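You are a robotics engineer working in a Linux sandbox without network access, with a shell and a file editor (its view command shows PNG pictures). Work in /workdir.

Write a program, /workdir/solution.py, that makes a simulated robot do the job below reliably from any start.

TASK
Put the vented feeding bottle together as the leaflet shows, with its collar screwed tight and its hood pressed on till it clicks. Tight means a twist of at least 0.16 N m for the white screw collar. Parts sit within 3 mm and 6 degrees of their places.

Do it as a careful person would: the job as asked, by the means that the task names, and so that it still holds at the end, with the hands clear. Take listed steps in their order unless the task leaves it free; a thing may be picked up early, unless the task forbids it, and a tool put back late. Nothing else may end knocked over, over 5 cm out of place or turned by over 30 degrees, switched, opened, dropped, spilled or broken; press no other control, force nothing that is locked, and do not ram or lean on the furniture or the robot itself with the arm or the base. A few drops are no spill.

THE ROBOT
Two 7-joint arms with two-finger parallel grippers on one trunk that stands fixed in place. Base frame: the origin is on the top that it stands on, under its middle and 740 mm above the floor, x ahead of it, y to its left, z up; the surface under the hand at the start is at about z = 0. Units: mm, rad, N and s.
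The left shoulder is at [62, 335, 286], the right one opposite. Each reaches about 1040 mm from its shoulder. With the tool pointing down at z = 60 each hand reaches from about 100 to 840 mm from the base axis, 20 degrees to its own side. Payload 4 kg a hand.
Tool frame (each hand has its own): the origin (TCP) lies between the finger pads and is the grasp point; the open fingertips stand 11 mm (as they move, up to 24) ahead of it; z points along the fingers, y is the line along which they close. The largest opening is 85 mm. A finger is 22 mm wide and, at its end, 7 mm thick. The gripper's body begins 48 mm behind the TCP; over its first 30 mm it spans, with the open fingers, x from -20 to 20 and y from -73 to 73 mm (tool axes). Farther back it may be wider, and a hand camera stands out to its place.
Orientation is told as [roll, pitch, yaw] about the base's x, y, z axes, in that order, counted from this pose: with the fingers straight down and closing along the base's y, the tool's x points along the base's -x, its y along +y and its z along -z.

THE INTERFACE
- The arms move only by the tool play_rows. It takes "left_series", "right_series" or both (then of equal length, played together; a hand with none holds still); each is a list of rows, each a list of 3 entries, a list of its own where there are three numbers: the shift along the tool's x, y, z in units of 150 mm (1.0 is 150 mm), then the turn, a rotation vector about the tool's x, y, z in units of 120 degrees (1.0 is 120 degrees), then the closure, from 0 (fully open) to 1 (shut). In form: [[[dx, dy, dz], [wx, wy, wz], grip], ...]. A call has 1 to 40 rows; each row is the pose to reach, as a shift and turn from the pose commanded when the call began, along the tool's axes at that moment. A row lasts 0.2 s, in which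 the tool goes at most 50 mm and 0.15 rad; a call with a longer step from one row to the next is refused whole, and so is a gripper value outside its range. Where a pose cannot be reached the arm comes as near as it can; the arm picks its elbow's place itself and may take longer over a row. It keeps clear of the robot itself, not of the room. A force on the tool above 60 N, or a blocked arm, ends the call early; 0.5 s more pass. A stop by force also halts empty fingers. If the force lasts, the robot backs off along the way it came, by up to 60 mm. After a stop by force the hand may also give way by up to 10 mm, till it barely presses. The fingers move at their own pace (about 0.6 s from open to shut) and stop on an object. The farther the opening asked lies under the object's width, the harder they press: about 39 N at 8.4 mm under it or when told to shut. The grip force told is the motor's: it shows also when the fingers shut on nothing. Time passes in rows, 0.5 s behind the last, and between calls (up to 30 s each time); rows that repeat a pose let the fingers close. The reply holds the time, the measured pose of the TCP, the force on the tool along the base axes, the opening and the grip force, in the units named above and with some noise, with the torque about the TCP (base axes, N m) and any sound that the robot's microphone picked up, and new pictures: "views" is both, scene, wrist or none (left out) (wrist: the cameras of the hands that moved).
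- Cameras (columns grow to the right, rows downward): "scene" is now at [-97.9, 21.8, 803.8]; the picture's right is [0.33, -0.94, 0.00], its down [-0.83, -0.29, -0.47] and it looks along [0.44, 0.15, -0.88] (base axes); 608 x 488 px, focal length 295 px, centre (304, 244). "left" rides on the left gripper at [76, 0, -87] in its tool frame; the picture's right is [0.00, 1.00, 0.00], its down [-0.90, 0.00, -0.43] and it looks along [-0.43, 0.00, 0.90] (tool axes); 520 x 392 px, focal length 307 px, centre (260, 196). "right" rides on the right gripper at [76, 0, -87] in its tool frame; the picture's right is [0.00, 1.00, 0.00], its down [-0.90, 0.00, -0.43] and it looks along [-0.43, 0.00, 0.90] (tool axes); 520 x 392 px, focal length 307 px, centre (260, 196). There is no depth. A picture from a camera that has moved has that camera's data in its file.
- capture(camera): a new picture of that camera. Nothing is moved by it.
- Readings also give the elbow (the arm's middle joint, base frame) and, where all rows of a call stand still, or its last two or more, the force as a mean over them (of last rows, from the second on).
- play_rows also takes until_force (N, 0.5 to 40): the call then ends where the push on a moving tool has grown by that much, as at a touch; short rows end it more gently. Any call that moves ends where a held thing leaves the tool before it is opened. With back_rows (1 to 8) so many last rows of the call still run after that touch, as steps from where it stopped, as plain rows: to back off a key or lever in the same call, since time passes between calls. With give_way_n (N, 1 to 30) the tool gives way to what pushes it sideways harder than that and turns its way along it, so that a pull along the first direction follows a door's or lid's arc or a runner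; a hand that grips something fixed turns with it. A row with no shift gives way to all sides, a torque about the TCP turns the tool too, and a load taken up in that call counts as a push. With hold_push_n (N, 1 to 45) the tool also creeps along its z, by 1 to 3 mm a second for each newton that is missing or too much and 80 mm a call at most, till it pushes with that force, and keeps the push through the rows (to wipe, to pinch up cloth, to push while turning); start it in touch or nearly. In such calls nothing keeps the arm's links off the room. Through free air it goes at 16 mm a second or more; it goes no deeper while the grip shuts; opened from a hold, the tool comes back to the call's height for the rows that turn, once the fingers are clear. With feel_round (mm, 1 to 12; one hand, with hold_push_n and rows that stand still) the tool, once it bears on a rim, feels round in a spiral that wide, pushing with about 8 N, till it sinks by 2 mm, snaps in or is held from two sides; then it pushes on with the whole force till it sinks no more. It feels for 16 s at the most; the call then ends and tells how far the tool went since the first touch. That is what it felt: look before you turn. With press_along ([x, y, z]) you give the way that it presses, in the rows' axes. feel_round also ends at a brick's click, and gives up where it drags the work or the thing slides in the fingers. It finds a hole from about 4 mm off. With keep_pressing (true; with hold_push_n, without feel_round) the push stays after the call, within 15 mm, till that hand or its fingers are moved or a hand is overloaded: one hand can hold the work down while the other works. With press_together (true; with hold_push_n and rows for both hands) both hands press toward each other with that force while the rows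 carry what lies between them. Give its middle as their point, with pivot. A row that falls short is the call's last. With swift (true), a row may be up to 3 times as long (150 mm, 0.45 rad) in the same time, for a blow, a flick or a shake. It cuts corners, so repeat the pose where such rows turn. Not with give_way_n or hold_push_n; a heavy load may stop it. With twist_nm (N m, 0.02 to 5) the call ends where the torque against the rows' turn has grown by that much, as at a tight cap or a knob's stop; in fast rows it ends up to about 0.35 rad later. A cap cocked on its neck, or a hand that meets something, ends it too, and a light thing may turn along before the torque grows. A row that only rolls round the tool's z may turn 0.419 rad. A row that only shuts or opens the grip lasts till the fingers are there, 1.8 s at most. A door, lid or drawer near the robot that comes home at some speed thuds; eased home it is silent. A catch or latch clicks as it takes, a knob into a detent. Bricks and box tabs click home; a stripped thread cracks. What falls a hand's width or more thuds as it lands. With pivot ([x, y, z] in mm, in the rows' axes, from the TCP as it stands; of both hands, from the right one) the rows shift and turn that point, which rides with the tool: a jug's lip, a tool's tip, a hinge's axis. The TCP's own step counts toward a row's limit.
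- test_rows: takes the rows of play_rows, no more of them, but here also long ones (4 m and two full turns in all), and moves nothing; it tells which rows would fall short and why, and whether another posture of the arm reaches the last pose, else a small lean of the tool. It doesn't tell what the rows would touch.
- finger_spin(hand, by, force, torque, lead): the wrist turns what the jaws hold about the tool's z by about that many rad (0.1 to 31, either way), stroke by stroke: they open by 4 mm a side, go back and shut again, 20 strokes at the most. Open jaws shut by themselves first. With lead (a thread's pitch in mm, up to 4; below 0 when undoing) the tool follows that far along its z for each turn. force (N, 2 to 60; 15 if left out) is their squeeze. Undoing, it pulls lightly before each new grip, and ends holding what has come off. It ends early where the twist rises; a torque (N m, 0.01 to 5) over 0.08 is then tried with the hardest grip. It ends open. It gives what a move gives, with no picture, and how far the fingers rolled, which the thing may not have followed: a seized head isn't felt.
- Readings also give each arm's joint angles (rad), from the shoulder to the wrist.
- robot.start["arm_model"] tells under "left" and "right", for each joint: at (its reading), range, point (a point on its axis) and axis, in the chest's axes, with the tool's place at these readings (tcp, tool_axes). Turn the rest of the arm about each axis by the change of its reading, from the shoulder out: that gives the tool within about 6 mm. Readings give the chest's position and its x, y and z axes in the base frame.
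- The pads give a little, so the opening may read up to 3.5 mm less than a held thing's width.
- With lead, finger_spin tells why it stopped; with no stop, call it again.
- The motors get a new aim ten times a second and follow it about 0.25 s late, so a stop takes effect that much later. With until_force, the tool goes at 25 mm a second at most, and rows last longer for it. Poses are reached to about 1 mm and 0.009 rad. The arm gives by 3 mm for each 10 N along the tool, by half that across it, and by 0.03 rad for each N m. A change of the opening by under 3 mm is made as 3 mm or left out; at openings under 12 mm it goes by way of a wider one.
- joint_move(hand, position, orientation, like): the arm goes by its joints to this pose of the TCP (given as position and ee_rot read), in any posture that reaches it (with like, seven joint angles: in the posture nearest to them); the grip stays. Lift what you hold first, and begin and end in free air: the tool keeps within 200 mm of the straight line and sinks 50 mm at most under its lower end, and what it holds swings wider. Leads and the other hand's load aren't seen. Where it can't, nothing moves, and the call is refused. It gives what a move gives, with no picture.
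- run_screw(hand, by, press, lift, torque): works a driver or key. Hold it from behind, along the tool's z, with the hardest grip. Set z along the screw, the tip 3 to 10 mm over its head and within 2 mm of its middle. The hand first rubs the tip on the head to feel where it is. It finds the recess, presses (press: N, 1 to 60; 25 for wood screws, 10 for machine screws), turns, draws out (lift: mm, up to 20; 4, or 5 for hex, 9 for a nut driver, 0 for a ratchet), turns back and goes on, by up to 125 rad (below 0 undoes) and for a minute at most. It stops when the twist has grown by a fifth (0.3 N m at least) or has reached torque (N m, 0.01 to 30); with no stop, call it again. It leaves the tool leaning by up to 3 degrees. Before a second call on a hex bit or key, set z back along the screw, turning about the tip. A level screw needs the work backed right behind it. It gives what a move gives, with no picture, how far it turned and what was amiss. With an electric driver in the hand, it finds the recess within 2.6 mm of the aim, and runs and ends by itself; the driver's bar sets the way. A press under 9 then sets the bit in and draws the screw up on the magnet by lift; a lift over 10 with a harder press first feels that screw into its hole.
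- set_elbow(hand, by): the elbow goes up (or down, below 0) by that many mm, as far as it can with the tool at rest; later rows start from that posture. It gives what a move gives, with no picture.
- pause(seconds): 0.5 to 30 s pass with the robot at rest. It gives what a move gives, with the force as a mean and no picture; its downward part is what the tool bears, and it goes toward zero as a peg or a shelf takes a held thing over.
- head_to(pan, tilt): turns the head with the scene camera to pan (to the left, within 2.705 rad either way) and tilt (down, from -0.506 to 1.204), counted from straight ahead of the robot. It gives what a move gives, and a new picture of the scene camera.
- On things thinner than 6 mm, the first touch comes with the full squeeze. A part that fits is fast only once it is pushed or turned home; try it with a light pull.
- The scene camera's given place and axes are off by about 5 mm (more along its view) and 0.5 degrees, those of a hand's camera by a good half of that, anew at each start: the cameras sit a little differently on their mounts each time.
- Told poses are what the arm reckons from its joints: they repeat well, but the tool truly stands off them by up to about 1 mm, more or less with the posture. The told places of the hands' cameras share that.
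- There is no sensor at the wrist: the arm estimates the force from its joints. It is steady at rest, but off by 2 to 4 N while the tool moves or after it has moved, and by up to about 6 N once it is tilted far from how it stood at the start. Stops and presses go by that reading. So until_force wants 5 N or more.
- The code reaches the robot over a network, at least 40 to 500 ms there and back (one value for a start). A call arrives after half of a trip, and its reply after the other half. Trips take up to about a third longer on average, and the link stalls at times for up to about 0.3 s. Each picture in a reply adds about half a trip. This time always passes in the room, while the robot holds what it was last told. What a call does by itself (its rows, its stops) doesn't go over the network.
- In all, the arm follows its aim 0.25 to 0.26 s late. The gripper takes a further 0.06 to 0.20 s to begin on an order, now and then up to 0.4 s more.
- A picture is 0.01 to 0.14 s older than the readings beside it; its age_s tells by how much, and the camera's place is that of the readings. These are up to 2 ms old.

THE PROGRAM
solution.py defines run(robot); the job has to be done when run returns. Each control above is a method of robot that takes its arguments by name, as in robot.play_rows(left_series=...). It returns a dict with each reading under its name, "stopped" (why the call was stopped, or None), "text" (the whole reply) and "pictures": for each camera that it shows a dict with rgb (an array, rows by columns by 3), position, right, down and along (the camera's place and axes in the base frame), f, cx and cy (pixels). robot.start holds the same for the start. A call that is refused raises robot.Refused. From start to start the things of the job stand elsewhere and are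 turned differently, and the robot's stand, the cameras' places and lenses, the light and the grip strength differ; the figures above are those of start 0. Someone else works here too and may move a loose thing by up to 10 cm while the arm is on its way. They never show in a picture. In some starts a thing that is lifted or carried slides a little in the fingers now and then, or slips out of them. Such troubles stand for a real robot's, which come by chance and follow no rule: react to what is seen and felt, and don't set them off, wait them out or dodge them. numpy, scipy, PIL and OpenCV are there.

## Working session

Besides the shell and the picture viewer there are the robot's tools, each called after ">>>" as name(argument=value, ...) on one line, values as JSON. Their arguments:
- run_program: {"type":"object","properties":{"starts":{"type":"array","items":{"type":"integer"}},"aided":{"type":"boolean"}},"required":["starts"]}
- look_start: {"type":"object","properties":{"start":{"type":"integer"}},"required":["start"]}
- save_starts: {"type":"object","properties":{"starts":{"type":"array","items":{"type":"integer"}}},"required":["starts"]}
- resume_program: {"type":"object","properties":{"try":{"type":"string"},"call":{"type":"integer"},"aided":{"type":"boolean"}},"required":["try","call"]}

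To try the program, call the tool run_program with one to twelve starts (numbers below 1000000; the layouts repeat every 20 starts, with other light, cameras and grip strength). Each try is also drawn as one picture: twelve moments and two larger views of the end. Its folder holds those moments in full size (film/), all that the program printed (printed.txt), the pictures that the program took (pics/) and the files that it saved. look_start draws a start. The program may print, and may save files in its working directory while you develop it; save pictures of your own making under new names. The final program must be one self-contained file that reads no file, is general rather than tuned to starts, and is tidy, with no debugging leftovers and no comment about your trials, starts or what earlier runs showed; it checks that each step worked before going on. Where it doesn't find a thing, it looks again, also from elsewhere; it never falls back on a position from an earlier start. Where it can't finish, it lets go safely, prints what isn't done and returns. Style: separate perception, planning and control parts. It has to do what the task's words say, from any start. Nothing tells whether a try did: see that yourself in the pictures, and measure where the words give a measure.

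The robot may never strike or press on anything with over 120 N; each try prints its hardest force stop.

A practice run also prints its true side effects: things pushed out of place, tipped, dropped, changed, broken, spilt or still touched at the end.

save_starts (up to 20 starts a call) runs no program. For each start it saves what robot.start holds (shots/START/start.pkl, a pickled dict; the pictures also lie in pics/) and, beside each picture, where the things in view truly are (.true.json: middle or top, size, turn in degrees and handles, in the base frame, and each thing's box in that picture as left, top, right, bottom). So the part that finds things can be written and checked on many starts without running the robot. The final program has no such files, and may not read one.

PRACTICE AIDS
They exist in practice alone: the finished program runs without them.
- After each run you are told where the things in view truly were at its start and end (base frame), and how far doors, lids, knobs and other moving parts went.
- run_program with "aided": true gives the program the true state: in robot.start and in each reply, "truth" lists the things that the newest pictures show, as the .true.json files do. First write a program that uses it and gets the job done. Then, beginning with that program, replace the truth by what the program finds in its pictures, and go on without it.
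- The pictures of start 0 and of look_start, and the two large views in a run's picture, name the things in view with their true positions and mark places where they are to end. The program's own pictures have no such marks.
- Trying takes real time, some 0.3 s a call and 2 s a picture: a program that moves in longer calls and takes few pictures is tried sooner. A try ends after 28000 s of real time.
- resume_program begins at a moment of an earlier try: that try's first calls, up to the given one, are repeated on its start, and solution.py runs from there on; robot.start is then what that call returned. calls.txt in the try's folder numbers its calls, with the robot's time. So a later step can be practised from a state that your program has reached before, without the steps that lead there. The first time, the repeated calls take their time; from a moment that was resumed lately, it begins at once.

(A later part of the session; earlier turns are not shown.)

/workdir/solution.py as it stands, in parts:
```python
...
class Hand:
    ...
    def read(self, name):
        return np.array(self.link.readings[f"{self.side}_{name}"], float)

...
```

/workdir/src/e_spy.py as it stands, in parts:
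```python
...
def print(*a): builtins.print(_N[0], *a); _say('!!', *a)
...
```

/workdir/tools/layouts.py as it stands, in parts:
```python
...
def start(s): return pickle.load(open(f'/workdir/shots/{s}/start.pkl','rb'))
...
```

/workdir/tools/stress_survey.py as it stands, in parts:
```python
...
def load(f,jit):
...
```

View /workdir/runs/064_start77/film.png

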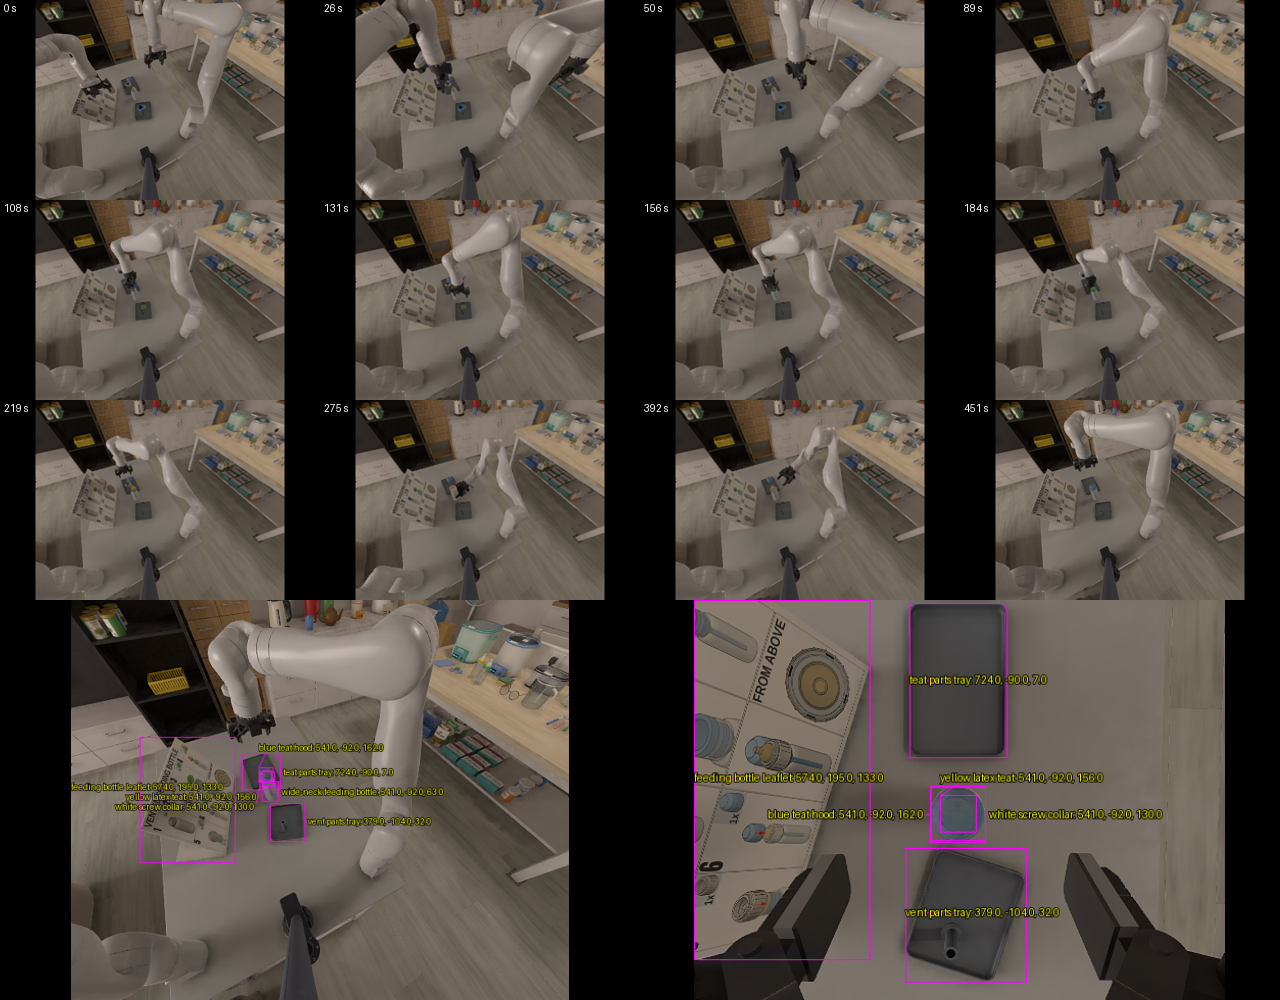

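```bash
cd /workdir && for f in $(ls -d runs/*_start17 runs/*_start37 runs/*_start57 runs/*_start38 runs/*_start58 2>/dev/null); do [ -f $f/trace.txt ] && echo "$f: $(grep -i -m2 'spin\|rolled' $f/trace.txt | cut -c1-330)"; done
python3 - <<'EOF'
import ast,re
s=open('/workdir/solution.py').read(); t=ast.parse(s)
names=[n.name for n in ast.walk(t) if isinstance(n,(ast.FunctionDef,ast.ClassDef))]
names+=[x.id for n in t.body if isinstance(n,ast.Assign) for g in n.targets for x in ast.walk(g) if isinstance(x,ast.Name)]
print('unused:',[n for n in set(names) if len(re.findall(r'\b'+n+r'\b',s))<2 and not n.startswith('__')])
print([l.strip() for l in s.splitlines() if 'print(' in l])
EOF
grep -n -i "crack\|sound\|click" solution.py | head -20
```

```text
runs/020_start17: spin [-0.5  0.1 -5.7] [ 0.7  0.9 -0.1  0.9  0.1  1.3  0.1] the twist at the wrist rose to the torque asked for ['fingers rolled: 12.549', 'strokes: 7', 'stopped: the twist at the wrist rose to the torque asked for']
runs/027_start37: 180     finger_spin fingers rolled: 12.584
180     finger_spin strokes: 7
runs/027_start38: 168     finger_spin fingers rolled: 12.078
168     finger_spin strokes: 6
runs/037_start57: 171     finger_spin fingers rolled: 12.566
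171     finger_spin strokes: 7
runs/037_start58: 167     finger_spin fingers rolled: 12.078
167     finger_spin strokes: 6
runs/054_start57: 161     finger_spin fingers rolled: 12.566
161     finger_spin strokes: 7
runs/054_start58: 170     finger_spin fingers rolled: 12.078
170     finger_spin strokes: 6
runs/060_start57: 166     finger_spin fingers rolled: 12.566
166     finger_spin strokes: 7
unused: []
['print(f"A look is left out: {setback}.")', 'print(f"Another attempt is needed: {setback}.")', 'print(f"While the hands were taken clear, {setback}.")', 'print(f"Stopped, because {trouble}. Not done: {\'; \'.join(job.world.left_to_do())}.")', 'print("The bottle is put together: the collar is tight and the hood has clicked.")']
175:    clicked: bool = False
222:        return steps + ["the collar is not tight"] * (not self.tight) + ["the hood has not clicked"] * (not self.clicked)
1345:    """The robot, its latest readings, and how many clicks it has heard."""
1350:        self.clicks = 0
1358:        self.clicks += any(line.strip().startswith("heard") and ("snap" in line or "click" in line)
1508:        self.clicks_before = 0
1777:    # ---- screwing and clicking ----
1823:    def click_hood(self):
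1838:        if self.link.clicks == self.clicks_before:
1840:        if self.link.clicks == self.clicks_before:
1844:        if self.link.clicks == self.clicks_before or not self.is_seated(HOOD):
1845:            raise Setback("the hood hasn't clicked home")
1846:        self.world.clicked = True
1897:            self.clicks_before = self.link.clicks
1901:        self.persist(HOOD, self.click_hood)
1920:        print("The bottle is put together: the collar is tight and the hood has clicked.")
```

```bash
cd /workdir && python3 - <<'EOF'
import glob,json,numpy as np
for f in sorted(glob.glob('runs/064_start77/pics/*.json')):
    j=json.load(open(f)); n=f.split('/')[-1]
    if int(n[:3])>=60: print(n,np.round(j['position']),'yaw %.0f'%np.degrees(np.arctan2(j['right'][1],j['right'][0])))
EOF
sed -n 150,160p runs/064_start77/calls.txt
```

```text
063_right.json [600. -47. 298.] yaw -54
069_right.json [ 472. -163.  264.] yaw -126
071_right.json [ 472. -164.  185.] yaw -126
076_right.json [ 472. -165.  124.] yaw -126
079_right.json [ 471. -164.  125.] yaw -126
083_right.json [ 556. -107.  276.] yaw -126
086_right.json [ 599. -137.  276.] yaw -126
095_right.json [ 600. -136.  313.] yaw -126
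100_right.json [717. -60. 283.] yaw -54
103_right.json [716. -62. 205.] yaw -54
107_right.json [716. -62. 144.] yaw -54
111_right.json [716. -62. 144.] yaw -54
114_right.json [560. -76. 307.] yaw -54
117_right.json [601. -48. 307.] yaw -54
129_right.json [600. -48. 312.] yaw -54
134_right.json [750. -76. 273.] yaw -90
136_right.json [763. -72. 196.] yaw -90
140_right.json [776. -72. 136.] yaw -90
143_right.json [776. -72. 136.] yaw -90
147_right.json [531. -91. 330.] yaw -90
150_right.json [593. -92. 283.] yaw -90
158_right.json [593. -93. 318.] yaw -90
163_right.json [ 565. -285.  157.] yaw -173
174_left.json [ 597. -142.  318.] yaw -132
176_left.json [613. -71. 319.] yaw -74
179_left.json [ 529. -167.  318.] yaw 172
182_left.json [ 598. -141.  298.] yaw -131
186_left.json [ 597. -142.  238.] yaw -131
191_left.json [ 571. -161.  299.] yaw -157
204_right.json [ 763. -103.  274.] yaw -90
206_right.json [ 794. -105.  201.] yaw -90
210_right.json [ 818. -105.  146.] yaw -90
214_right.json [ 818. -105.  146.] yaw -90
217_right.json [496. -91. 342.] yaw -90
220_right.json [566. -92. 315.] yaw -90
228_right.json [566. -92. 350.] yaw -90
230_right.json [544. -92. 356.] yaw -90
237_right.json [563. -92. 360.] yaw -89
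150 295.5 s play_rows
151 296.5 s play_rows
152 296.6 s capture
153 297.9 s play_rows
154 298.9 s play_rows
155 302.3 s play_rows
156 302.4 s capture
157 371.8 s finger_spin
158 373.9 s play_rows
159 375.5 s play_rows
160 375.6 s capture
```

```bash
cd /workdir && cmp solution.py tmp/solution_final_candidate2.py && cat > solution.py <<'EOF'
def run(robot):
    print(robot.start["text"])
EOF
cat solution.py
```

```text
def run(robot):
    print(robot.start["text"])
```

>>> resume_program(try="064_start77", call=157)

```text
start 77: the program ran to its end; ended at 372 s after 0 calls; force stops 0; side effects: feeder is still touched; picture: runs/065_start77/film.png
truly, at the start (base frame, mm): wide-neck feeding bottle middle [540.0, -92.0, 63.0], turned 13.0 degrees; blue vent tube middle [349.0, -83.0, 65.0], turned -18.0 degrees; green vent plug middle [411.0, -119.0, 13.0], turned -18.0 degrees; yellow latex teat middle [656.0, -106.0, 25.0], turned 0.0 degrees; white screw collar middle [724.0, -73.0, 21.0], turned 0.0 degrees; blue teat hood middle [792.0, -105.0, 25.0], turned 0.0 degrees; feeding bottle leaflet middle [574.0, 195.0, 133.0], turned -18.0 degrees; vent parts tray middle [379.0, -104.0, 32.0], turned -18.0 degrees; teat parts tray middle [724.0, -91.0, 7.0], turned 0.0 degrees
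truly, at the end (base frame, mm): wide-neck feeding bottle middle [540.0, -92.0, 63.0], turned 12.0 degrees; blue vent tube middle [541.0, -92.0, 72.0], turned -18.0 degrees; green vent plug middle [541.0, -92.0, 136.0], turned -23.0 degrees; yellow latex teat middle [541.0, -93.0, 156.0], turned -7.0 degrees; white screw collar middle [540.0, -92.0, 130.0], turned -83.0 degrees; blue teat hood middle [792.0, -105.0, 25.0], turned 0.0 degrees; vent parts tray middle [379.0, -104.0, 32.0], turned -18.0 degrees; teat parts tray middle [724.0, -90.0, 7.0], turned 0.0 degrees; feeding bottle leaflet middle [574.0, 195.0, 133.0], turned -18.0 degrees
t: 371.8
left_position: [540.6, -92.4, 145.9]
left_ee_rot: [0.0, 0.005, 1.977]
left_wrist_force: [-0.1, -0.6, 0.2]
left_mean force: [-0.08, -0.59, 0.15]
left_moment: [0.01, 0.19, 0.04]
left_gripper_width: 71.2
left_finger_force: 0.0
left_joint angles: [0.658, 0.93, -0.154, 0.915, 0.124, 1.299, 0.38]
left_elbow: [329.9, 128.1, 538.1]
right_position: [541.1, -97.1, 59.5]
right_ee_rot: [0.002, -1.05, 1.697]
right_wrist_force: [-0.1, -1.6, -2.6]
right_mean force: [-0.34, -1.61, -2.48]
right_moment: [0.03, 0.2, -0.1]
right_gripper_width: 57.5
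right_finger_force: 37.9
right_joint angles: [-0.108, 1.066, -0.068, 1.583, -1.103, 1.161, -0.545]
right_elbow: [425.0, -375.2, 490.0]
chest position: [0.1, 0.0, 285.6]
chest axes: [[1.0, 0.0, 0.0], [0.0, 1.0, 0.0], [0.0, 0.0, 1.0]]
head pan, tilt: [-0.445, 0.951]
fingers rolled: 13.474
strokes: 7
stopped: the twist at the wrist rose to the torque asked for
```

```bash
cd /workdir && cp tmp/solution_final_candidate2.py solution.py && cmp solution.py runs/064_start83/solution.py && echo "final file restored" && wc -l solution.py
```

```text
final file restored
1921 solution.py
```

```bash
cd /workdir && cmp solution.py runs/064_start83/solution.py && cmp solution.py runs/064_start73/solution.py && python3 -c "import solution; print('imports, run:', callable(solution.run))" && wc -l solution.py && tail -12 solution.py
```

```text
imports, run: True
1921 solution.py
                print(f"While the hands were taken clear, {setback}.")


def run(robot):
    job = Job(robot)
    try:
        job.assemble()
    except (Failure, Setback) as trouble:
        print(f"Stopped, because {trouble}. Not done: {'; '.join(job.world.left_to_do())}.")
    else:
        print("The bottle is put together: the collar is tight and the hood has clicked.")
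    job.finish()
```

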